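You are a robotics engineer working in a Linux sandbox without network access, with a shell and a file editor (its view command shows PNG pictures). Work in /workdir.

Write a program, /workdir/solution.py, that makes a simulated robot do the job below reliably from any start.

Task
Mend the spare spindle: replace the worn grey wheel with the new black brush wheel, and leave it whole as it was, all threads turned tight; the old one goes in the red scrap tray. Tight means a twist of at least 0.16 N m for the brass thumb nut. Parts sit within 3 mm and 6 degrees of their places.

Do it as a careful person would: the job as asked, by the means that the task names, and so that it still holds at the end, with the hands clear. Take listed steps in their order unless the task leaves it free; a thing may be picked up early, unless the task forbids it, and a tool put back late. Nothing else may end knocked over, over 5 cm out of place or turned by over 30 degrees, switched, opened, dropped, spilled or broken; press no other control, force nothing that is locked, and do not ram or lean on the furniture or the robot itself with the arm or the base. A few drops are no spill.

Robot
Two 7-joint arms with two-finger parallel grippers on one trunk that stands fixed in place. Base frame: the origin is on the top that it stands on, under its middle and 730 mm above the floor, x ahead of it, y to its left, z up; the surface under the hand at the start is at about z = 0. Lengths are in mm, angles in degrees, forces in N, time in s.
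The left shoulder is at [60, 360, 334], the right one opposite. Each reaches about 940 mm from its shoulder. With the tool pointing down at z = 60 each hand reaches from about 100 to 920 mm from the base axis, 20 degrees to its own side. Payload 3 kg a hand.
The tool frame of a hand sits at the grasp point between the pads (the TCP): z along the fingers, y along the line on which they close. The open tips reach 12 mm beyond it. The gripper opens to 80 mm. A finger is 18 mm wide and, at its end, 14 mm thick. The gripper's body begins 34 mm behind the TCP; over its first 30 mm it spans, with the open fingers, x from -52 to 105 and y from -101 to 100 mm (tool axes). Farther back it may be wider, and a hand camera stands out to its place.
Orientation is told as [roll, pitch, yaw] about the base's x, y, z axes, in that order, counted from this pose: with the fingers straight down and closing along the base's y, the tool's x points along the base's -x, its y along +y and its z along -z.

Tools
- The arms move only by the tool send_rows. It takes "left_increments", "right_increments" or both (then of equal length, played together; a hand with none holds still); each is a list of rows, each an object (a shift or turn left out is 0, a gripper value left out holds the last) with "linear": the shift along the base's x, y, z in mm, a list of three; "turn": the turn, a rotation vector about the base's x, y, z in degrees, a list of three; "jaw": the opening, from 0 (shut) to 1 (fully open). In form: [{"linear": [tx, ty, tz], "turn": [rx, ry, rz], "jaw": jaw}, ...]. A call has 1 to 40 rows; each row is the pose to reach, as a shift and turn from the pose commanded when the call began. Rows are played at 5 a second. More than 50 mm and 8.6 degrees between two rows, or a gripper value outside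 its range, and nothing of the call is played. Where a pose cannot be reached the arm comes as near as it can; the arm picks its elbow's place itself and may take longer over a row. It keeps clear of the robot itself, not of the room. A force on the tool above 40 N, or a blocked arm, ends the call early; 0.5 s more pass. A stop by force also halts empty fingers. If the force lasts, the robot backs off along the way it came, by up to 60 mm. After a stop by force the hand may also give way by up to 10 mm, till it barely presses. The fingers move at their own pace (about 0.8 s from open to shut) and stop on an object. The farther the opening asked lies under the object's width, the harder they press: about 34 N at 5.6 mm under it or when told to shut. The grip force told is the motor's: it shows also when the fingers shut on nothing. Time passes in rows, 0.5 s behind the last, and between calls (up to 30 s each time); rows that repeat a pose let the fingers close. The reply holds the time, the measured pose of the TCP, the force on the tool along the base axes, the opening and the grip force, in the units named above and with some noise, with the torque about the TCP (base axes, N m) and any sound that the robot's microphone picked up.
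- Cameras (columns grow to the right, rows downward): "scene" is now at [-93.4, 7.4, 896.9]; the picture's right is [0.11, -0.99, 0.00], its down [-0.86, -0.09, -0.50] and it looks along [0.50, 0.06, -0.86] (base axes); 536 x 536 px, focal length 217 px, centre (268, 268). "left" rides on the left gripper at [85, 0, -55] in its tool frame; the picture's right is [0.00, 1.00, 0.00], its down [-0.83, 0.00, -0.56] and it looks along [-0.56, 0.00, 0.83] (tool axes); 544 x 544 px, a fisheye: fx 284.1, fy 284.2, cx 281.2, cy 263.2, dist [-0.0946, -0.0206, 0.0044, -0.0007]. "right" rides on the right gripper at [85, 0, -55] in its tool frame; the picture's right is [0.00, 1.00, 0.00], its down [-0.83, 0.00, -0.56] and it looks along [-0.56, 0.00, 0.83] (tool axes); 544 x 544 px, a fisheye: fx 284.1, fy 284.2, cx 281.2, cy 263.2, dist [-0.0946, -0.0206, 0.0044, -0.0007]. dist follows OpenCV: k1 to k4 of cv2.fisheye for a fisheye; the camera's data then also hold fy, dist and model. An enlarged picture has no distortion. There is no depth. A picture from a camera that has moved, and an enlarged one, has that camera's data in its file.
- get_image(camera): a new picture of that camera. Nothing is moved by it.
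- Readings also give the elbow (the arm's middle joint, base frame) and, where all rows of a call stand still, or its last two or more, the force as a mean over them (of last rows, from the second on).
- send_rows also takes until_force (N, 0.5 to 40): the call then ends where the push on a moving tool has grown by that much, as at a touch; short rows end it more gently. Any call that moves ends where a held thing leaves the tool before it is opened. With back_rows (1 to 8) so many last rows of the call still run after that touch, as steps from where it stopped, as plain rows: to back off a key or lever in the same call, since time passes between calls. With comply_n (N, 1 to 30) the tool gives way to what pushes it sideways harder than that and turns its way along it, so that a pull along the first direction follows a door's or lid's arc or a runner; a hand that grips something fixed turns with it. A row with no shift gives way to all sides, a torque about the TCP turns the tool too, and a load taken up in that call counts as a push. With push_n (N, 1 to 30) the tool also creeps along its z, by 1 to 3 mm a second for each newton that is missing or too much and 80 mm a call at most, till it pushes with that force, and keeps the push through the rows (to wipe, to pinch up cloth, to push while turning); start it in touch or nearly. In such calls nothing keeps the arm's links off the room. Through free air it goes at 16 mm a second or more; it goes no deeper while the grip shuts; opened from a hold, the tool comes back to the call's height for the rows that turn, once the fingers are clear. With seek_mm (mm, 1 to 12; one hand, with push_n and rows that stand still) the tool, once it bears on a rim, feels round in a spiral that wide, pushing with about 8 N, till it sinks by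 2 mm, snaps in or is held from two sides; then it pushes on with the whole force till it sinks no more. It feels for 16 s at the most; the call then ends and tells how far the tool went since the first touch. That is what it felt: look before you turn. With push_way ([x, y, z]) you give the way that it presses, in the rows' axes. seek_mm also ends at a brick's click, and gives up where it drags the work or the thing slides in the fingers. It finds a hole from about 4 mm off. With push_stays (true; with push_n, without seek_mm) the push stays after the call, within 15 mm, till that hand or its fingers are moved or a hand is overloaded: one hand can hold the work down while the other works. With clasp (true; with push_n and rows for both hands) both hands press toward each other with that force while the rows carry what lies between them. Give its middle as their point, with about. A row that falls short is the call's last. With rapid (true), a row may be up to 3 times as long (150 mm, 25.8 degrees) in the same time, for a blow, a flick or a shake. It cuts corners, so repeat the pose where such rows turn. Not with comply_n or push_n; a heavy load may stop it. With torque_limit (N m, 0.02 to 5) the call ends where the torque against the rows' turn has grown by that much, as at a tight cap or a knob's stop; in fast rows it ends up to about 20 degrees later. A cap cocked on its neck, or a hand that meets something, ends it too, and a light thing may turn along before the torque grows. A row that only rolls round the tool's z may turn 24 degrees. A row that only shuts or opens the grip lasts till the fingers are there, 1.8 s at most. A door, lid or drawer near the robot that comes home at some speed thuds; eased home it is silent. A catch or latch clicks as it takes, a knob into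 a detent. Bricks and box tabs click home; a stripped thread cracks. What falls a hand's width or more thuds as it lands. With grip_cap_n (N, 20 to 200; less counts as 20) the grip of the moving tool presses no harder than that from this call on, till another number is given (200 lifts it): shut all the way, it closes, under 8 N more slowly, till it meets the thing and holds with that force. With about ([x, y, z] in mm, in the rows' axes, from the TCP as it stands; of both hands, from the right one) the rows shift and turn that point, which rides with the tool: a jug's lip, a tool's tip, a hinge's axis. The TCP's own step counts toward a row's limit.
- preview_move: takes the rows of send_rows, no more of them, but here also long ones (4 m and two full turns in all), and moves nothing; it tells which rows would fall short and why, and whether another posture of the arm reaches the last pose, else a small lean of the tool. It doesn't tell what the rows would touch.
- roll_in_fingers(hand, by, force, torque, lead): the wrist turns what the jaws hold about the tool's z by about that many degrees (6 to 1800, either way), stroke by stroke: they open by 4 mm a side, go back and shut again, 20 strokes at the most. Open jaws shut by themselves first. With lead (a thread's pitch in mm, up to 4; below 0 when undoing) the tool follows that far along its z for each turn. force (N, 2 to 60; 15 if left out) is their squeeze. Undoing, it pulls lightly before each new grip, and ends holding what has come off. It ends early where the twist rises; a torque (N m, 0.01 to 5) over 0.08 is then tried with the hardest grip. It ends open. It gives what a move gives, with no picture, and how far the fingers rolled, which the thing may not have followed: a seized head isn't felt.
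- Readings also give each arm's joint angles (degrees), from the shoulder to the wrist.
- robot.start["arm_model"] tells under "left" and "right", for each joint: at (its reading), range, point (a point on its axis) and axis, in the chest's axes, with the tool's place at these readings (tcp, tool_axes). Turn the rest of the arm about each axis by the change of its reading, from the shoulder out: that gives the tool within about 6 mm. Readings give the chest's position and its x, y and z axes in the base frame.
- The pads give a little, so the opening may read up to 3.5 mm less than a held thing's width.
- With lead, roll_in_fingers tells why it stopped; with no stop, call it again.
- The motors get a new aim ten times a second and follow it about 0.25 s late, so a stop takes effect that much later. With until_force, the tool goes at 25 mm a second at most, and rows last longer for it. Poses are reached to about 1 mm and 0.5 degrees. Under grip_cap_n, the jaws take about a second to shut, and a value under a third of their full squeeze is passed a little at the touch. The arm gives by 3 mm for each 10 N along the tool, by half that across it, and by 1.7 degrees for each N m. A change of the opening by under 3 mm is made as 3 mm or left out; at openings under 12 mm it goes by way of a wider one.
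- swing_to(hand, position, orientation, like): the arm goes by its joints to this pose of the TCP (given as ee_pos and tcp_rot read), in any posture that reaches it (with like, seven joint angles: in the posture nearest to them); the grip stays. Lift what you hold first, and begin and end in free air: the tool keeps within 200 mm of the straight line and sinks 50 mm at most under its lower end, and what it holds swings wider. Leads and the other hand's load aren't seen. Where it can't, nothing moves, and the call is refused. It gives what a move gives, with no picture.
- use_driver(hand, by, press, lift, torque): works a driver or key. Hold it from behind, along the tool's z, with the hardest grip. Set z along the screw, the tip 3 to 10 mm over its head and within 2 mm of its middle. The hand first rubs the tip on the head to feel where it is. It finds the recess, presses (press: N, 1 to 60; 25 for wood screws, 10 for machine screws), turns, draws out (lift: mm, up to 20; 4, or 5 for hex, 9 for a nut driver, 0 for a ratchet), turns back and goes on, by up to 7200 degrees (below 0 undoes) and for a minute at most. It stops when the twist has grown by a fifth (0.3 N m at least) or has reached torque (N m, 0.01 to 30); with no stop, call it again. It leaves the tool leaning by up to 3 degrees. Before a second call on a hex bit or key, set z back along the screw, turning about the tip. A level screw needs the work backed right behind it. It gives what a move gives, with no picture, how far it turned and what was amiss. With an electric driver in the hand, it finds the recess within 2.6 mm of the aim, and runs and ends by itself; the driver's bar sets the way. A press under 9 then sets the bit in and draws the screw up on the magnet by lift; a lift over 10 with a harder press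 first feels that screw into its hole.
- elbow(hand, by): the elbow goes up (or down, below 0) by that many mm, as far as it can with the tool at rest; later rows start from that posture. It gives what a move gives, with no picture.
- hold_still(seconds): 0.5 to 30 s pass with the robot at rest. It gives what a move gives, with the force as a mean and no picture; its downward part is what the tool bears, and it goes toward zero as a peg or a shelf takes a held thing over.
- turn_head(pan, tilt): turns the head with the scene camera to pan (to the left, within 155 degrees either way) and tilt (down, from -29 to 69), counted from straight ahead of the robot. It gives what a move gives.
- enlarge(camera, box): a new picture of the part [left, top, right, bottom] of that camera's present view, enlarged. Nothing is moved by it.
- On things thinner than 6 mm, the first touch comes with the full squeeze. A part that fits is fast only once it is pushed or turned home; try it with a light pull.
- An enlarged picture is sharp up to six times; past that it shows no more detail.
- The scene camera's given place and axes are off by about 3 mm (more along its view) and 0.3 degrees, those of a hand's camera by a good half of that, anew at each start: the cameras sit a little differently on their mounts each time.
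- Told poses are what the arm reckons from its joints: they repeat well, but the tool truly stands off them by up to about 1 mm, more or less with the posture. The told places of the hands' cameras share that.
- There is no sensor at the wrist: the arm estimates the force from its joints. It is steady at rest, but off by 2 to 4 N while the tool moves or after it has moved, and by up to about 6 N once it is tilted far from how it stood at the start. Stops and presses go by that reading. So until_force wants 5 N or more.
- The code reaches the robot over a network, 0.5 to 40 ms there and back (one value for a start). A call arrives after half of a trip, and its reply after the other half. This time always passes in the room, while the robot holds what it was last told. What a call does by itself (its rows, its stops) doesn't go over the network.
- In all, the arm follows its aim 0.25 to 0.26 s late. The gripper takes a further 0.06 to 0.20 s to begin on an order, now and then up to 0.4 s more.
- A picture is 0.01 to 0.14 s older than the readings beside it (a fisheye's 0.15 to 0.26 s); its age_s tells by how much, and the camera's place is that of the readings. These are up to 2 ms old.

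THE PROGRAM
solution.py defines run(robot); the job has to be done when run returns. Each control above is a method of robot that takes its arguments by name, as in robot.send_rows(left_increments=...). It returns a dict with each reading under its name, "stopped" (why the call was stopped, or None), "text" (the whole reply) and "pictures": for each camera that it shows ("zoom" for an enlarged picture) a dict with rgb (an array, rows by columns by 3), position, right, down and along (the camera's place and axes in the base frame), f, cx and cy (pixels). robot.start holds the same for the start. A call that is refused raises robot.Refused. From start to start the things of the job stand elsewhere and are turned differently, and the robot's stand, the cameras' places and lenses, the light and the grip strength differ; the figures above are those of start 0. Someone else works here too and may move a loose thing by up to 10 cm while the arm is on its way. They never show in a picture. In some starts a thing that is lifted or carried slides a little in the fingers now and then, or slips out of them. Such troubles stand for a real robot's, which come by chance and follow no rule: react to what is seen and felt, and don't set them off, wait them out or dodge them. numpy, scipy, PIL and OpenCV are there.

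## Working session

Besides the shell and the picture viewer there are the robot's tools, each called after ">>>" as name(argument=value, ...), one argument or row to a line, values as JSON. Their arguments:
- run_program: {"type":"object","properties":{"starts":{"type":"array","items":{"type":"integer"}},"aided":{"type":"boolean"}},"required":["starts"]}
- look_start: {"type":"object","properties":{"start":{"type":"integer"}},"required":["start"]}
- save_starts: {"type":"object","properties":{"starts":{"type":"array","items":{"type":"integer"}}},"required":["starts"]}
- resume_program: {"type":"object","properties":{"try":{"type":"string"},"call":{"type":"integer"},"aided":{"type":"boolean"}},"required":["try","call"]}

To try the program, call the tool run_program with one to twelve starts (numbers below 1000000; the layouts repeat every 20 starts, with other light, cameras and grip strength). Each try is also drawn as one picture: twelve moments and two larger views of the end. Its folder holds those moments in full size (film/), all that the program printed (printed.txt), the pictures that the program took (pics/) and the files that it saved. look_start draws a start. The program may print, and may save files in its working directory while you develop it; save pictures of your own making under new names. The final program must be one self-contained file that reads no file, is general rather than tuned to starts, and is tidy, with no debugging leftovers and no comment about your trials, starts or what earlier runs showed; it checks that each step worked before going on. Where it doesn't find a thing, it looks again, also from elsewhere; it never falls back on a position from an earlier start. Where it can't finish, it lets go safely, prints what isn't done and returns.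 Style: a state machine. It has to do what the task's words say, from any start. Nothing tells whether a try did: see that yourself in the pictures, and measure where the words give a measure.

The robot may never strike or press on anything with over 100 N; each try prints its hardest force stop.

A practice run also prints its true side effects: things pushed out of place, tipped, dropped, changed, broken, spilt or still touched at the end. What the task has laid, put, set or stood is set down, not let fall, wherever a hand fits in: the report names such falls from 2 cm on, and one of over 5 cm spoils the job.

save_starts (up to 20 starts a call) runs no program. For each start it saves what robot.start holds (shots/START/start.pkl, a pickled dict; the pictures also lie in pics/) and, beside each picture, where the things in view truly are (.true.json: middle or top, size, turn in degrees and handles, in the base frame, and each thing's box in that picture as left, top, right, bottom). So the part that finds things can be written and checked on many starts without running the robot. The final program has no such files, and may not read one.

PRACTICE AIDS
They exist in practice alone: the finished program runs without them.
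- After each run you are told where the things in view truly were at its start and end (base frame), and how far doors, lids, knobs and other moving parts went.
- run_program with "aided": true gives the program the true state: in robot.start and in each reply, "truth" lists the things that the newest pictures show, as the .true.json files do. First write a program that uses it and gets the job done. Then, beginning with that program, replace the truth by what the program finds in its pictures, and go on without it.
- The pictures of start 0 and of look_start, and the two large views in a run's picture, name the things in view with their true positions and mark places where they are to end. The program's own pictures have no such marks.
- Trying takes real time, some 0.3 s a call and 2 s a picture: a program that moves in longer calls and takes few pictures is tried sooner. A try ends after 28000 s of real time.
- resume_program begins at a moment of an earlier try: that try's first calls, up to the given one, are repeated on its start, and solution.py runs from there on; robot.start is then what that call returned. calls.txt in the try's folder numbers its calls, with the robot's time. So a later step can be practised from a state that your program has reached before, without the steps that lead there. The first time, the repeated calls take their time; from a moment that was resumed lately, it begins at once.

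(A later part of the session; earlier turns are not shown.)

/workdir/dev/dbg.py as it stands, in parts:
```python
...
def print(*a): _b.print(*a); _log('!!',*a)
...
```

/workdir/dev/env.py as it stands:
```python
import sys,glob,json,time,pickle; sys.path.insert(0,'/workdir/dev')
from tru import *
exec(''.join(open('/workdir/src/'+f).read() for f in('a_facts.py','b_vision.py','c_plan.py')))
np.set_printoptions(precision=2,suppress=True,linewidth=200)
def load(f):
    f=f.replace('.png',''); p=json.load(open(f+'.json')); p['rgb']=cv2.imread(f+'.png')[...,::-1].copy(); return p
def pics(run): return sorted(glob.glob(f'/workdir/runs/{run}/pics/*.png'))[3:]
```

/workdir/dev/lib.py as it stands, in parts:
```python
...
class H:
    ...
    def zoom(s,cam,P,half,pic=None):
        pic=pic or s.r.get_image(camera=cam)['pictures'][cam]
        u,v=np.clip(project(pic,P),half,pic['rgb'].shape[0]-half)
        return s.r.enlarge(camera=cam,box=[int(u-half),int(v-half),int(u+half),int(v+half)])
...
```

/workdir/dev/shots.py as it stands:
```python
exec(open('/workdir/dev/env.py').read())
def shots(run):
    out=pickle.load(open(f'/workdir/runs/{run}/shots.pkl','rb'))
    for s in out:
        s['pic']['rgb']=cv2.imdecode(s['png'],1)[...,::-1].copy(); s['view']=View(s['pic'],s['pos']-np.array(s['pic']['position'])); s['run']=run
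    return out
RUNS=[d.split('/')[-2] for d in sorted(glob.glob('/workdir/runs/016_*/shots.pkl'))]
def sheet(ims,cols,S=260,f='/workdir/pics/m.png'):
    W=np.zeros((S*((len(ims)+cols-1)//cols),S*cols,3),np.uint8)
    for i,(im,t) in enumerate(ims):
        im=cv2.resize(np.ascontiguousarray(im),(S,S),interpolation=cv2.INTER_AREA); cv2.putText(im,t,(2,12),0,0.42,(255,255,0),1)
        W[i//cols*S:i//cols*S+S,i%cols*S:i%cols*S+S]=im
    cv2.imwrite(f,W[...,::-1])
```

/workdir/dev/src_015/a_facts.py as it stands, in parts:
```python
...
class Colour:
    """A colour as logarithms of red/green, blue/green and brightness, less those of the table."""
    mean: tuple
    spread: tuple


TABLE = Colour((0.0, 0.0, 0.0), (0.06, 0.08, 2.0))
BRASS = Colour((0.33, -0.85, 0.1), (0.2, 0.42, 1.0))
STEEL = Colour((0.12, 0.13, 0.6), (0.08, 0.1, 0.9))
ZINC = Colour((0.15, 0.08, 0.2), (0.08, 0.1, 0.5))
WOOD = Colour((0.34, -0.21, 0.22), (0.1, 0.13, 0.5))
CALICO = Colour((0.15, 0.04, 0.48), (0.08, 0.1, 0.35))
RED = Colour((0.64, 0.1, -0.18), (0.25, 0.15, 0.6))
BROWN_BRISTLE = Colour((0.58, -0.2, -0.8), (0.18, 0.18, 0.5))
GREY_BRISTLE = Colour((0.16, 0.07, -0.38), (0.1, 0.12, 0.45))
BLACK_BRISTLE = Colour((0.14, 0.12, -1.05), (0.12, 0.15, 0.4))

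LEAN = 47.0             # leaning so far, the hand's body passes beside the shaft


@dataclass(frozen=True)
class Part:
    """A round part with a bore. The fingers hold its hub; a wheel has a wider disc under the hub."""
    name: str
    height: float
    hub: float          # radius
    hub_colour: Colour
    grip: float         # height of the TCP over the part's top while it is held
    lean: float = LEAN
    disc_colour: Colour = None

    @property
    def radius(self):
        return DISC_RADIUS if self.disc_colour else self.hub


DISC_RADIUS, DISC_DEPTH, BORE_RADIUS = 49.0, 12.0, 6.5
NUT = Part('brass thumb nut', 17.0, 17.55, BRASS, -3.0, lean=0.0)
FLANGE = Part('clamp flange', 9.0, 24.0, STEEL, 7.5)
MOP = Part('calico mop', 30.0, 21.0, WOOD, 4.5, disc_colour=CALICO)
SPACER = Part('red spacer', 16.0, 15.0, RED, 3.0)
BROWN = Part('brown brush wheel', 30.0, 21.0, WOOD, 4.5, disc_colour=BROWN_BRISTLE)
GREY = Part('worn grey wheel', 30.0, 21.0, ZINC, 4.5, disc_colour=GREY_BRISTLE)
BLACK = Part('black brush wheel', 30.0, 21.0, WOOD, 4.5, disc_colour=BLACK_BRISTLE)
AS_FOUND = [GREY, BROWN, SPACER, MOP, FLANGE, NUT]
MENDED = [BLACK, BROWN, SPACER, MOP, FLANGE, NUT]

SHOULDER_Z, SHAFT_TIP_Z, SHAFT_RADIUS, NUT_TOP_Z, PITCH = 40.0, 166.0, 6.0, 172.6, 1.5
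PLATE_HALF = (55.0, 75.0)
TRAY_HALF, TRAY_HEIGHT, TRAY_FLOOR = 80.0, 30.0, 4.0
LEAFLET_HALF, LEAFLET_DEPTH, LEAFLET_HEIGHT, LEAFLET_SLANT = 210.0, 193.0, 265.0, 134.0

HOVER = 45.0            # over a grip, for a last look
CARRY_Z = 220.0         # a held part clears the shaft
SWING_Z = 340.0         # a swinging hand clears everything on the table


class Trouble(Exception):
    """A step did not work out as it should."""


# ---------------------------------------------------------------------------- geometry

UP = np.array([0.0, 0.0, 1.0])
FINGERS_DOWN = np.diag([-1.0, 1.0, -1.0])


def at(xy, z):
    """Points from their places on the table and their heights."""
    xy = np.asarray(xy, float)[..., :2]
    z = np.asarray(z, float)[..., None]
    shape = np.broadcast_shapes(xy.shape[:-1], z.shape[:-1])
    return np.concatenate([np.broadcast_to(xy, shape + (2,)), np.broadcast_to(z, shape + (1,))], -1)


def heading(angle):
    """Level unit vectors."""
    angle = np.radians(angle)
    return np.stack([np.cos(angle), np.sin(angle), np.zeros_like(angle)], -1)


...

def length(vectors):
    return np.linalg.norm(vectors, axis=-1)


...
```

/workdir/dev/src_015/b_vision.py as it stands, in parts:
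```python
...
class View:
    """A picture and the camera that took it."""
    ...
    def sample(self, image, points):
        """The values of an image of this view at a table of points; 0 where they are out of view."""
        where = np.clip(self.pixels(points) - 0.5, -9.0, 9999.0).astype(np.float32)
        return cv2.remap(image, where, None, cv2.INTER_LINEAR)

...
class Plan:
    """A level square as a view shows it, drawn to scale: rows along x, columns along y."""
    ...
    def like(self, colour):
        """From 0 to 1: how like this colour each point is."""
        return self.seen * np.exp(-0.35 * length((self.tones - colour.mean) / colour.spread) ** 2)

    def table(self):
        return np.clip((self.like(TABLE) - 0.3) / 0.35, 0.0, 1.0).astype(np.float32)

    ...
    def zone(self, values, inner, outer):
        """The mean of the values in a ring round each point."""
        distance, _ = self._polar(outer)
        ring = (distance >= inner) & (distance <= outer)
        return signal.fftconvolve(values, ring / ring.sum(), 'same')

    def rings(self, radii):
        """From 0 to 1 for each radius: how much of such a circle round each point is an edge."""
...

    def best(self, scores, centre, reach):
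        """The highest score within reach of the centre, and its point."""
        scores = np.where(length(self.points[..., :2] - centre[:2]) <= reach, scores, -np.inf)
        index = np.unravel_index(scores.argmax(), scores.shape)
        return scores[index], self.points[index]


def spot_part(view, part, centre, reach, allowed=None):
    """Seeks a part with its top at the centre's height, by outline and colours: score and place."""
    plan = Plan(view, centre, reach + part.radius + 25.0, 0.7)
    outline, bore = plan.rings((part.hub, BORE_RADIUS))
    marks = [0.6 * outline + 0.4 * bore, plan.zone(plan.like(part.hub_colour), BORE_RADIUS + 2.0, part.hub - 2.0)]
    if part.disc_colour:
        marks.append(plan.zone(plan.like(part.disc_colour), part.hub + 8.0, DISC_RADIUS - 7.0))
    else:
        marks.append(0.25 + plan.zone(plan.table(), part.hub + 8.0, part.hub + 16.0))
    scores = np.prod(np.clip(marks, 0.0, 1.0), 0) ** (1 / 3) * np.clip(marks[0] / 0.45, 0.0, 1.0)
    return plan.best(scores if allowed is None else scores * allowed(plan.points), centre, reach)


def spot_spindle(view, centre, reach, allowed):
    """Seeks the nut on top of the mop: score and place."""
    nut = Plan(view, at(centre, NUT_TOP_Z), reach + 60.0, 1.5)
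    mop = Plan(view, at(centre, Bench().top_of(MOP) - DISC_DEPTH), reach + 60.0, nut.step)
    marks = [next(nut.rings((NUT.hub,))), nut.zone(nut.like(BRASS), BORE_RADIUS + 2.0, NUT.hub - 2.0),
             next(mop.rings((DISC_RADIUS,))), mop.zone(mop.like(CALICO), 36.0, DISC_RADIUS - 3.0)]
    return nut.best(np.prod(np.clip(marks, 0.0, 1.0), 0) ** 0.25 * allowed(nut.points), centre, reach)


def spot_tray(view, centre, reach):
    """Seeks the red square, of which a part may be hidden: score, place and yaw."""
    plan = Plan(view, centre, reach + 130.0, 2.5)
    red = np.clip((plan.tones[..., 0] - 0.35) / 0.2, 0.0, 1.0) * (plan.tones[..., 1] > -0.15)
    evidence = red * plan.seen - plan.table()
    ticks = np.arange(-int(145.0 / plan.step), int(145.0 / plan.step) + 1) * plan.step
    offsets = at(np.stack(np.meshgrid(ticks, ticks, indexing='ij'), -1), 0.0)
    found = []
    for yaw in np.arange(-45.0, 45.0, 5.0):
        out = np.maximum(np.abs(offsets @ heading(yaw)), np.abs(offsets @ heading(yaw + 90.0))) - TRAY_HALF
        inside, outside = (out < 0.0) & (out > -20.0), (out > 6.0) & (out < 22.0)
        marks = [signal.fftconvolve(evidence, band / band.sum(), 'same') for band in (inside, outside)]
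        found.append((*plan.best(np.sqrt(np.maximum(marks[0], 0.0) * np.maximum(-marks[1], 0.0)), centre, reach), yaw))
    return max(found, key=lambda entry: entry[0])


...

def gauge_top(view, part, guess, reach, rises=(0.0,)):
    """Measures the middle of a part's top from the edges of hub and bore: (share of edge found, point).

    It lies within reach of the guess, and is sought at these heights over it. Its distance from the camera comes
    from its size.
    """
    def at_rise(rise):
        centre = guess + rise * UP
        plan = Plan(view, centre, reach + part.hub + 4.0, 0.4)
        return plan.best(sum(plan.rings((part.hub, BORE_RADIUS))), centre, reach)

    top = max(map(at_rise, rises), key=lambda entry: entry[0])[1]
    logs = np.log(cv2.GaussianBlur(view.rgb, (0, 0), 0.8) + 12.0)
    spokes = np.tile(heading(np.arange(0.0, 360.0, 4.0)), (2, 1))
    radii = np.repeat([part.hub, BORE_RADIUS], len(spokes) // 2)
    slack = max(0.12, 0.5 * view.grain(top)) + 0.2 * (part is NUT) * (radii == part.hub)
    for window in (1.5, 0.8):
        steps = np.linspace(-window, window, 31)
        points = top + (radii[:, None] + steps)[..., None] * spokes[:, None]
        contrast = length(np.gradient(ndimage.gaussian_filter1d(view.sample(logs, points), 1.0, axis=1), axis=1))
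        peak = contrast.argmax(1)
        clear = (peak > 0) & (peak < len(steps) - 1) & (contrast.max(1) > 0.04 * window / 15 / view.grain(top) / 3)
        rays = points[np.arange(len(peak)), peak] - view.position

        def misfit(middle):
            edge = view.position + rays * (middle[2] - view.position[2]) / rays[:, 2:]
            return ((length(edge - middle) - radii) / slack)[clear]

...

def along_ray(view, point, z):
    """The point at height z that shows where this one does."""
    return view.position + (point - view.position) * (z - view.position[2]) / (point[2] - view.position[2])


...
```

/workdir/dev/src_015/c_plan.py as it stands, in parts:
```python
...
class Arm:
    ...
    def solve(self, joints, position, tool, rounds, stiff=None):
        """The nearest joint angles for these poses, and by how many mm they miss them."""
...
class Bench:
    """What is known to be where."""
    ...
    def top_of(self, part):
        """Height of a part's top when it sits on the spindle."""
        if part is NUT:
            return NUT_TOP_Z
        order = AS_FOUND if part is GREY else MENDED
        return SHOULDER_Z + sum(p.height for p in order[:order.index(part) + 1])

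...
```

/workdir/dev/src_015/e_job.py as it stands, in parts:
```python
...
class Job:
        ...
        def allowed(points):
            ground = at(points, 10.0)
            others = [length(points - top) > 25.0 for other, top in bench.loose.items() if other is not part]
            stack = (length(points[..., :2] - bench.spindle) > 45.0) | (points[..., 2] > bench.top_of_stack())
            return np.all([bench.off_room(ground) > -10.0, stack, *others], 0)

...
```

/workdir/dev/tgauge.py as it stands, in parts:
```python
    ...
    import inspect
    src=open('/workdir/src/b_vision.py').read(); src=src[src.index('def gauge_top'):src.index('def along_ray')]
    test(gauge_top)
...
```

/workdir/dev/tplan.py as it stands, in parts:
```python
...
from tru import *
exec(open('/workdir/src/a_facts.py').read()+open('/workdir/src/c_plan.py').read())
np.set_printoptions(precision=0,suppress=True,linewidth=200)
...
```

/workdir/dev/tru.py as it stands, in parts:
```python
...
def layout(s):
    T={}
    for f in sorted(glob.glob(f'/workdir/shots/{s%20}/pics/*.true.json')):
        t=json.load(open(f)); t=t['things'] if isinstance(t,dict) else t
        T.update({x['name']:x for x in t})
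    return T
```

```bash
cd /workdir && grep -B14 -A3 'sticks on' runs/015_start19/log.txt | cut -c1-250; echo; grep -h "until_force': 14" runs/01[456]*/log.txt | grep 'stopped' | grep -v 'left the tool' | cut -c1-200 | head -20; grep -h "until_force': 7" runs/01[45]*/log.txt | grep -c 'stopped';  grep -h "until_force': 7" runs/01[45]*/log.txt | wc -l
```

```text
  #277 399s send l  p [186.4, 85.8, 220.3] F [0.2, 1.9, 1.5] w 40.5 ff 32.1  
== put_on calico mop t=399 call 277
  #279 401s send l  p [286.6, -143.3, 219.5] F [0.2, 2.4, 0.3] w 40.5 ff 31.6  
    gauge_top #281 calico mop 0.96 [ 284.7 -144.9  215.6] err [-0.3  0.1  0.6] tilt 1 0.1s
  #282 403s send l  p [287.6, -143.4, 204.2] F [-0.1, 2.5, 0.8] w 40.5 ff 32.3  
  #283 405s send l {'until_force': 7.0} p [288.0, -143.9, 192.1] F [-0.5, 1.5, 1.2] w 40.5 ff 31.8  
  #284 407s send l {'until_force': 14.0} p [287.6, -143.7, 186.5] F [0.0, 0.9, 2.8] w 40.5 ff 31.6  stopped in row 4 (left hand): the force on the tool changed by as much as was asked; the commanded pose now lies on the row's line
  #285 407s send l  p [287.6, -143.7, 186.5] F [0.2, 0.5, 2.0] w 40.5 ff 31.9  
  #286 408s send l {'until_force': 14.0} p [287.7, -143.6, 186.4] F [0.1, 1.4, 0.8] w 40.4 ff 31.6  stopped in row 3 (left hand): the force on the tool changed by as much as was asked; the commanded pose now lies on the row's line
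  #287 409s send l  p [287.7, -143.6, 186.4] F [0.2, 1.1, 0.2] w 40.4 ff 31.6  
  #288 410s send l {'until_force': 14.0} p [287.7, -143.7, 186.4] F [-0.4, 1.0, -0.3] w 40.4 ff 31.8  stopped in row 3 (left hand): the force on the tool changed by as much as was asked; the commanded pose now lies on the row's line
  #289 411s send l  p [287.7, -143.6, 186.4] F [-0.6, 0.7, -0.5] w 40.4 ff 31.2  
  #290 412s send l {'until_force': 14.0} p [287.6, -143.7, 186.4] F [-0.3, 1.0, -0.3] w 40.4 ff 31.8  stopped in row 3 (left hand): the force on the tool changed by as much as was asked; the commanded pose now lies on the row's line
  #291 413s send l  p [287.7, -143.7, 186.4] F [-0.4, 0.9, -0.5] w 40.4 ff 31.7  
!! put_on: the calico mop sticks on the shaft
== recover calico mop t=413 call 291
  #292 414s send l {'until_force': 14.0} p [287.7, -143.6, 209.8] F [-1.7, 0.3, -1.4] w 40.4 ff 31.7  
  #293 415s send l  p [287.0, -143.6, 219.8] F [-0.8, 1.1, 0.5] w 40.4 ff 31.5  

  #282 398s send l {'until_force': 14.0} p [187.8, -45.4, 186.0] F [-1.3, -0.2, 1.2] w 40.3 ff 33.8  stopped in row 4 (left hand): the force on the tool changed by as much as was asked; the commanded 
  #284 400s send l {'until_force': 14.0} p [187.5, -45.6, 185.7] F [-0.5, -2.1, -1.1] w 40.3 ff 33.6  stopped in row 3 (left hand): the force on the tool changed by as much as was asked; the commanded
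  #256 381s send l {'until_force': 14.0} p [288.2, -145.6, 185.5] F [-1.3, 1.2, 0.4] w 40.0 ff 36.8  stopped in row 4 (left hand): the force on the tool changed by as much as was asked; the commanded 
  #302 434s send l {'until_force': 14.0} p [238.0, -44.1, 186.0] F [0.7, -1.0, 4.0] w 40.3 ff 41.3  stopped in row 4 (left hand): the force on the tool changed by as much as was asked; the commanded p
  #304 436s send l {'until_force': 14.0} p [238.0, -44.0, 185.5] F [1.1, 0.1, 2.3] w 40.3 ff 41.9  stopped in row 3 (left hand): the force on the tool changed by as much as was asked; the commanded po
  #284 407s send l {'until_force': 14.0} p [287.6, -143.7, 186.5] F [0.0, 0.9, 2.8] w 40.5 ff 31.6  stopped in row 4 (left hand): the force on the tool changed by as much as was asked; the commanded p
  #286 408s send l {'until_force': 14.0} p [287.7, -143.6, 186.4] F [0.1, 1.4, 0.8] w 40.4 ff 31.6  stopped in row 3 (left hand): the force on the tool changed by as much as was asked; the commanded p
  #288 410s send l {'until_force': 14.0} p [287.7, -143.7, 186.4] F [-0.4, 1.0, -0.3] w 40.4 ff 31.8  stopped in row 3 (left hand): the force on the tool changed by as much as was asked; the commanded
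  #290 412s send l {'until_force': 14.0} p [287.6, -143.7, 186.4] F [-0.3, 1.0, -0.3] w 40.4 ff 31.8  stopped in row 3 (left hand): the force on the tool changed by as much as was asked; the commanded
0
51
```

```bash
cd /workdir && python3 - <<'E'
import re
def sub(f,a,b,n=1):
    s=open(f).read(); assert s.count(a)>=1,(f,a); 
    if n==1: assert s.count(a)==1,(f,a,s.count(a))
    open(f,'w').write(s.replace(a,b))
f='src/a_facts.py'
sub(f,'''    spread: tuple

''','''    spread: tuple
    glares: bool = False

''')
sub(f,'(0.2, 0.42, 1.0))','(0.2, 0.42, 1.0), glares=True)')
sub(f,'(0.08, 0.1, 0.9))','(0.08, 0.1, 0.9), glares=True)')
sub(f,'(0.08, 0.1, 0.5))','(0.08, 0.1, 0.5), glares=True)')
sub(f,'(0.1, 0.13, 0.5))','(0.1, 0.13, 0.5), glares=True)')
sub(f,'(0.08, 0.1, 0.35))','(0.08, 0.1, 0.35), glares=True)')
s=open(f).read()
a=s.index("LEAN = 47.0"); b=s.index("PLATE_HALF")
s=s[:a]+'''LEAN = 47.0                     # leaning so far, the hand's body passes beside the shaft
LEAN_RANGE = (-25.0, 52.0)      # within this, the hand's body clears the table
DISC_RADIUS, BOSS_RADIUS, BORE_RADIUS, HUB_HEIGHT = 49.0, 12.0, 6.5, 12.0


@dataclass(frozen=True)
class Part:
    """A round part with a bore. The fingers hold its hub. Under that, a wheel has a disc and the nut a boss."""
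    name: str
    height: float
    hub: float          # radius
    hub_colour: Colour
    grip: float         # height of the TCP over the part's top while it is held
    lean: float = LEAN
    disc_colour: Colour = None
    boss: bool = False

    @property
    def radius(self):
        return DISC_RADIUS if self.disc_colour else self.hub

    @property
    def reversible(self):
        return not (self.disc_colour or self.boss)

    @property
    def hub_height(self):
        return self.height if self.reversible else HUB_HEIGHT

    @property
    def bodies(self):
        """Its cylinders from the top down: radius, colour, and the depths of their faces under the top."""
        bodies = [(self.hub, self.hub_colour, 0.0, self.hub_height)]
        if self.boss:
            bodies.append((BOSS_RADIUS, self.hub_colour, HUB_HEIGHT, self.height))
        if self.disc_colour:
            bodies.append((DISC_RADIUS, self.disc_colour, HUB_HEIGHT, self.height))
            bodies.append((self.hub, self.hub_colour, self.height, self.height))
        return bodies


NUT = Part('brass thumb nut', 17.0, 17.55, BRASS, -3.0, lean=0.0, boss=True)
FLANGE = Part('clamp flange', 9.0, 24.0, STEEL, 7.5)
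MOP = Part('calico mop', 30.0, 21.0, WOOD, 4.5, disc_colour=CALICO)
SPACER = Part('red spacer', 16.0, 15.0, RED, 3.0)
BROWN = Part('brown brush wheel', 30.0, 21.0, WOOD, 4.5, disc_colour=BROWN_BRISTLE)
GREY = Part('worn grey wheel', 30.0, 21.0, ZINC, 4.5, disc_colour=GREY_BRISTLE)
BLACK = Part('black brush wheel', 30.0, 21.0, WOOD, 4.5, disc_colour=BLACK_BRISTLE)
AS_FOUND = [GREY, BROWN, SPACER, MOP, FLANGE, NUT]
MENDED = [BLACK, BROWN, SPACER, MOP, FLANGE, NUT]

SHOULDER_Z, SHAFT_TIP_Z, SHAFT_RADIUS, NUT_TOP_Z, PITCH = 40.0, 166.0, 6.0, 172.6, 1.5
'''+s[b:]
s=s.replace("PLATE_HALF = (55.0, 75.0)","PLATE_HALF, PLATE_HEIGHT = (55.0, 75.0), 16.0")
s=s.replace('''    """A step did not work out as it should."""
''','''    """A step did not work out as it should."""


def seated_top(part):
    """Height of a part's top when it sits on the spindle."""
    if part is NUT:
        return NUT_TOP_Z
    order = AS_FOUND if part is GREY else MENDED
    return SHOULDER_Z + sum(other.height for other in order[:order.index(part) + 1])
''')
s=s.replace('''def length(vectors):''','''def lowest_grip(lean):
    """The height of the TCP at which the fingertips just clear the table."""
    return 1.5 + 12.0 * np.cos(np.radians(lean)) + 9.0 * abs(np.sin(np.radians(lean)))


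def bearing(vector):
    return np.degrees(np.arctan2(vector[1], vector[0]))


def length(vectors):''')
open(f,'w').write(s)

f='src/b_vision.py'
sub(f,'DISC_DEPTH','HUB_HEIGHT'); sub(f,'Bench().top_of(MOP)','seated_top(MOP)')
sub(f,'''        return self.seen * np.exp(-0.35 * length((self.tones - colour.mean) / colour.spread) ** 2)
''','''        like = np.exp(-0.35 * length((self.tones - colour.mean) / colour.spread) ** 2)
        glare = 0.8 * colour.glares * np.clip((np.exp(self.logs[..., 0]) - 238.0) / 14.0, 0.0, 1.0)
        return self.seen * np.maximum(like, glare)
''')
sub(f,'''    def best(self, scores, centre, reach):
        """The highest score within reach of the centre, and its point."""
        scores = np.where(length(self.points[..., :2] - centre[:2]) <= reach, scores, -np.inf)
        index = np.unravel_index(scores.argmax(), scores.shape)
        return scores[index], self.points[index]
''','''    def best(self, scores, centre, reach, allowed=None):
        """The highest peak of the scores that is within reach of the centre and allowed, and its point."""
        scores = np.where(length(self.points[..., :2] - centre[:2]) <= reach, scores, -np.inf)
        peaks = scores == ndimage.maximum_filter(scores, 9)
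        order = np.argsort(-scores[peaks])[:200]
        scores, points = scores[peaks][order], self.points[peaks][order]
        if allowed:
            scores = np.where(allowed(points), scores, 0.0)
        return scores.max(), points[scores.argmax()]
''')
sub(f,"return plan.best(scores if allowed is None else scores * allowed(plan.points), centre, reach)","return plan.best(scores, centre, reach, allowed)")
sub(f,'''    """Seeks a part with its top at the centre's height, by outline and colours: score and place."""''','''    """Seeks a part that lies flat with its top at the centre's height, by outline and colours: score and place."""''')
s=open(f).read(); a=s.index('def spot_spindle'); b=s.index('def spot_tray')
s=s[:a]+'''def spot_patch(view, part, centre, reach, allowed=None):
    """Seeks a part that lies anyhow, as a patch of its colours and its size: score and place."""
    plan = Plan(view, centre, reach + part.radius + 25.0, 0.7)
    like = np.clip(np.max([plan.like(body[1]) for body in part.bodies], 0) / 0.6, 0.0, 1.0) * (1.0 - plan.table())
    size = np.hypot(part.radius, part.height / 2) + 2.0
    edge_on = sum(2.0 * radius * (lower - upper) for radius, _, upper, lower in part.bodies)
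    filled = np.clip(plan.zone(like, 0.0, size) * np.pi * size ** 2 / edge_on, 0.0, 1.0)
    alone = np.clip(1.0 - 2.5 * plan.zone(like, size + 3.0, size + 15.0), 0.0, 1.0)
    return plan.best(filled * alone * (0.8 + 0.2 * plan.zone(like, 0.0, size / 2)), centre, reach, allowed)


def spot_spindle(view, centre, reach, allowed=None):
    """Seeks the nut on top of the mop, with the table round that: score and place."""
    nut = Plan(view, at(centre, NUT_TOP_Z), reach + 90.0, 1.5)
    mop = Plan(view, at(centre, seated_top(MOP) - HUB_HEIGHT), reach + 90.0, nut.step)
    marks = [0.2 + next(nut.rings((NUT.hub,))), nut.zone(nut.like(BRASS), BORE_RADIUS + 2.0, NUT.hub - 2.0),
             next(mop.rings((DISC_RADIUS,))), mop.zone(mop.like(CALICO), 36.0, DISC_RADIUS - 3.0),
             1.5 * mop.zone(mop.table(), DISC_RADIUS + 6.0, DISC_RADIUS + 30.0)]
    return nut.best(np.prod(np.clip(marks, 0.0, 1.0), 0) ** 0.25, centre, reach, allowed)


'''+s[b:]
s=s.replace('''def gauge_top(view, part, guess, reach, rises=(0.0,)):
    """Measures the middle of a part's top from the edges of hub and bore: (share of edge found, point).

    It lies within reach of the guess, and is sought at these heights over it. Its distance from the camera comes
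    from its size.
    """
''','''def gauge_top(view, part, guess, reach, rises=(0.0,), bore=True):
    """Measures the middle of a part's top from the edges of hub and bore: (share of edge found, point).

    It lies within reach of the guess, and is sought at these heights over it. Its distance from the camera comes
    from its size.
    """
    circles = (part.hub, BORE_RADIUS) if bore else (part.hub,)

''')
s=s.replace("sum(plan.rings((part.hub, BORE_RADIUS))), centre, reach)\n\n    top","sum(plan.rings(circles)), centre, reach)\n\n    top")
s=s.replace('''    logs = np.log(cv2.GaussianBlur(view.rgb, (0, 0), 0.8) + 12.0)
    spokes = np.tile(heading(np.arange(0.0, 360.0, 4.0)), (2, 1))
    radii = np.repeat([part.hub, BORE_RADIUS], len(spokes) // 2)
''','''    smooth = cv2.GaussianBlur(view.rgb, (0, 0), 0.8) / 100.0
    spokes = np.tile(heading(np.arange(0.0, 360.0, 4.0)), (len(circles), 1))
    radii = np.repeat(circles, len(spokes) // len(circles))
''').replace("view.sample(logs, points), 1.0, axis=1)","view.sample(smooth, points), 1.0, axis=1)")
s=s.replace('''def along_ray(view, point, z):
    """The point at height z that shows where this one does."""
    return view.position + (point - view.position) * (z - view.position[2]) / (point[2] - view.position[2])
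''','''def along_ray(view, points, z):
    """The points at height z that show where these do."""
    return view.position + (points - view.position) * (z - view.position[2]) / (points[..., 2:] - view.position[2])


def shows_boss(view, top):
    """From 0 to 1: how clearly a nut that lies flat shows the boss of its underside."""
    plan = Plan(view, top, NUT.hub + 12.0, 0.3)
    return plan.best(next(plan.rings((BOSS_RADIUS,))), top, 4.0)[0]


def meeting_point(views, points):
    """Where the lines of sight to these points come nearest to each other."""
    rays = [(point - view.position) / length(point - view.position) for view, point in zip(views, points)]
    across = [np.eye(3) - np.outer(ray, ray) for ray in rays]
    return np.linalg.solve(sum(across), sum(matrix @ point for matrix, point in zip(across, points)))


def fit_pose(views, part, guess):
    """How a part lies near the guess, from its outline in several views: score, the hub's middle, and its axis."""
    plans = [Plan(view, guess, part.radius + 40.0, part.radius / 50.0) for view in views]
    evidence = [[(np.clip(plan.like(body[1]) / 0.5, 0.0, 1.0) - plan.table() - 0.15).astype(np.float32)
                 for body in part.bodies] for plan in plans]
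    circle = heading(np.arange(0.0, 360.0, 15.0))

    def cover(pose):
        """The evidence under the part as drawn into each view, and the area that it covers."""
        turn = Rotation.from_rotvec([*pose[3:], 0.0], degrees=True).as_matrix()
        axis, rim = turn[:, 2], circle @ turn.T
        top = pose[:3] + axis * part.hub_height / 2
        shapes = [np.vstack([top - depth * axis + radius * rim for depth in depths])
                  for radius, _, *depths in part.bodies]
        total = area = 0.0
        for view, plan, maps in zip(views, plans, evidence):
            drawn = np.zeros(plan.seen.shape, np.uint8)
            for index in range(len(shapes))[::-1 if (view.position - top) @ axis > 0.0 else 1]:
                cells = (along_ray(view, shapes[index], guess[2]) - plan.points[0, 0])[:, 1::-1] / plan.step
                cv2.fillConvexPoly(drawn, cv2.convexHull((16 * cells).astype(np.int32)), index + 1, shift=4)
            total += sum(values[drawn == index + 1].sum() for index, values in enumerate(maps)) * plan.step ** 2
            area += np.count_nonzero(drawn) * plan.step ** 2
        return total, area

    def refine(pose, rounds):
        corners = pose + np.vstack([np.zeros(5), np.diag([3.0, 3.0, 4.0, 15.0, 15.0])])
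        return optimize.minimize(lambda trial: -cover(trial)[0], pose, method='Nelder-Mead',
                                 options={'initial_simplex': corners, 'maxfev': rounds})

    middle = meeting_point(views, [spot_patch(view, part, guess, 30.0)[1] for view in views])
    middle = at(middle, np.clip(middle[2], 4.0, NUT_TOP_Z))
    turns = [np.zeros(2)] + [tilt * heading(way)[:2] for tilt in (45.0, 90.0, 135.0) for way in range(0, 360, 45)]
    fits = []
    for turn in turns + [np.array([180.0, 0.0])]:
        axis = Rotation.from_rotvec([*turn, 0.0], degrees=True).apply(UP)
        fits.append(refine(np.r_[middle + axis * (part.height - part.hub_height) / 2, turn], 50))
    fits = [refine(fit.x, 250) for fit in sorted(fits, key=lambda fit: fit.fun)[:5]]
    pose = min(fits, key=lambda fit: fit.fun).x
    total, area = cover(pose)
    return total / max(area, 1.0), pose[:3], Rotation.from_rotvec([*pose[3:], 0.0], degrees=True).apply(UP)
''')
open(f,'w').write(s)
E
cat > /tmp/x.py <<'E'
exec(open('/workdir/dev/shots.py').read())
import os
for d in sorted(glob.glob('/workdir/runs/01[56]_*')):
    s=int(d.split('start')[1]); sp=np.array(layout(s)['brass thumb nut']['centre'][:2]); out=[]
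    for f,y in zip(sorted(glob.glob(d+'/pics/*zoom.png'))[:3],(-130.,260.,-480.)):
        view=View(load(f)); c=np.array([330.,y,0])
        if y==-130: out.append(spot_spindle(view,c,330.,lambda p:length(p[:,:2]-sp)<20)[0])
        a,p=spot_spindle(view,c,330.,lambda p:length(p[:,:2]-sp)>30); out.append(a)
    print(d[14:],np.array(out))
E
python3 /tmp/x.py
```

```text
015_start0 [0.94 0.37 0.37 0.35]
015_start10 [0.95 0.34 0.39 0.34]
015_start11 [0.88 0.33 0.4  0.4 ]
015_start12 [0.73 0.35 0.31 0.25]
015_start14 [0.85 0.36 0.37 0.33]
015_start17 [0.91 0.34 0.38 0.39]
015_start19 [0.88 0.34 0.4  0.35]
015_start3 [0.96 0.32 0.27 0.32]
015_start6 [0.95 0.36 0.25 0.35]
015_start7 [0.88 0.34 0.41 0.35]
016_start21 [0.84 0.33 0.37 0.31]
016_start22 [0.77 0.35 0.41 0.39]
016_start24 [0.96 0.33 0.4  0.32]
016_start25 [0.87 0.34 0.39 0.39]
016_start26 [0.94 0.35 0.37 0.39]
016_start28 [0.77 0.34 0.41 0.38]
016_start29 [0.93 0.34 0.31 0.34]
016_start31 [0.91 0.31 0.4  0.32]
016_start33 [0.95 0.32 0.3  0.32]
016_start35 [0.66 0.34 0.32 0.31]
016_start36 [0.84 0.33 0.37 0.38]
016_start38 [0.82 0.36 0.41 0.38]
```

```bash
cd /workdir && cat > /tmp/x.py <<'E'
exec(open('/workdir/dev/shots.py').read())
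PART={p.name:p for p in AS_FOUND+[BLACK]}
rng=np.random.default_rng(0)
for r in RUNS:
    S=shots(r)
    for name in dict.fromkeys(s['part'] for s in S if s['kind']=='hand'):
        part=PART[name]; ss=[s for s in S if s['kind']=='hand' and s['part']==name and s['half']==(160 if part.disc_colour else 60)]
        if len(ss)<2: continue
        t=ss[0]['truth'][name]; c=np.array(t['centre']); t0=time.time()
        sc,m,ax=fit_pose([s['view'] for s in ss],part,c+rng.normal(0,5,3))
        cen=m-ax*(part.height-part.hub_height)/2
        boss=[shows_boss(s['view'],at(c,17.)) for s in ss] if part is NUT else ''
        print(r[9:],name[:10],'%.2f'%sc,'err',(cen-c).round(1),'tilt %.0f true %d'%(np.degrees(np.arccos(ax[2])),t['tilt']),np.array(boss),'%.1fs'%(time.time()-t0))
E
python3 /tmp/x.py
```

```text
21 brass thum 0.50 err [-16.   20.3 102.3] tilt 31 true 180 [-0.01  0.12] 1.0s
21 clamp flan 0.74 err [-1.8  1.   3.6] tilt 10 true 0  0.5s
21 calico mop 0.82 err [-1.7  0.   3.1] tilt 11 true 11  0.6s
21 red spacer 0.37 err [16.5  4.5 84.9] tilt 81 true 180  0.7s
21 brown brus 0.81 err [-2.1 -0.7  2.4] tilt 20 true 18  0.7s
22 brass thum 0.72 err [ 0.  -1.9 -2.7] tilt 31 true 180 [0.61 0.43] 0.8s
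22 clamp flan 0.74 err [-0.3 -0.8  2.3] tilt 164 true 0  0.4s
22 calico mop 0.82 err [-0.9 -1.2  0.3] tilt 10 true 10  0.6s
22 red spacer 0.59 err [-0.3 -1.5  1. ] tilt 3 true 0  0.7s
22 brown brus 0.81 err [-0.7 -1.   0.3] tilt 179 true 180  0.7s
24 brass thum 0.69 err [ 0.9 -0.4 -1.5] tilt 34 true 180 [0.68 0.61] 0.8s
24 clamp flan 0.40 err [ 0.7  2.2 -2.4] tilt 23 true 21  0.5s
24 calico mop 0.81 err [-0.2  0.8 -1. ] tilt 178 true 177  0.6s
24 red spacer 0.64 err [-0.4  1.3  1.4] tilt 177 true 180  0.4s
24 brown brus 0.81 err [-0.8  0.5  0.8] tilt 179 true 180  0.5s
25 clamp flan 0.77 err [ 1.3 -0.2  3.5] tilt 15 true 0  0.3s
25 calico mop 0.18 err [ 0.7 -2.6 12.7] tilt 28 true 180  0.5s
25 red spacer 0.64 err [0.8 0.4 2.8] tilt 176 true 0  0.4s
25 brown brus 0.81 err [ 1.1 -0.3  0.3] tilt 0 true 0  0.5s
26 brass thum 0.70 err [-0.8 -1.4 -1.1] tilt 17 true 180 [0.64 0.58] 0.6s
26 clamp flan 0.60 err [24.1  2.6 50.5] tilt 39 true 180  0.3s
26 calico mop 0.71 err [-0.9 -0.9  1.5] tilt 178 true 180  0.5s
26 red spacer 0.20 err [32.2 -0.  88.2] tilt 40 true 90  0.5s
26 brown brus 0.78 err [-0.7 -1.2  0.7] tilt 24 true 22  0.5s
28 brass thum 0.80 err [-0.7 -0.3 -0.6] tilt 57 true 60 [0.38 0.37] 0.6s
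28 clamp flan 0.54 err [-12.2   9.7  86.3] tilt 157 true 180  0.4s
29 brass thum 0.72 err [ 1.5 -0.9 -1. ] tilt 36 true 180 [0.54 0.47] 0.6s
29 clamp flan 0.48 err [-55.1 -34.2  36.5] tilt 118 true 180  0.3s
29 calico mop 0.62 err [-0.2 -1.   0. ] tilt 44 true 42  0.5s
29 red spacer 0.16 err [10.  11.1 64.3] tilt 143 true 42  0.5s
29 brown brus 0.81 err [-2.  -2.   2.9] tilt 165 true 169  0.4s
33 brass thum 0.70 err [ 0.6  0.7 -1.8] tilt 17 true 180 [0.62 0.56] 0.6s
33 clamp flan 0.48 err [ 3.6  2.  81.9] tilt 174 true 21  0.4s
33 calico mop 0.60 err [-0.4  0.1 -0.7] tilt 23 true 20  0.5s
33 red spacer 0.45 err [ 0.3 -0.8  1.7] tilt 5 true 180  0.4s
33 brown brus 0.80 err [0.2 0.4 2.8] tilt 31 true 28  0.4s
35 brass thum 0.28 err [ -2.9  25.2 143.3] tilt 14 true 11 [0.12 0.35] 0.6s
35 clamp flan 0.73 err [ 1.1  0.6 -0. ] tilt 10 true 180  0.3s
35 calico mop 0.82 err [0.9 0.9 1. ] tilt 176 true 180  0.4s
36 brass thum 0.36 err [ 16.4  -0.7 101.1] tilt 165 true 0 [0.22 0.27] 0.6s
36 clamp flan 0.73 err [-0.2  0.1  4.5] tilt 162 true 180  0.3s
36 calico mop 0.68 err [ 1.8 -1.2  1.9] tilt 18 true 16  0.4s
36 red spacer 0.61 err [2.2 0.4 9.9] tilt 146 true 164  0.4s
36 brown brus 0.79 err [ 1.1 -0.9  0.5] tilt 26 true 25  0.5s
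```

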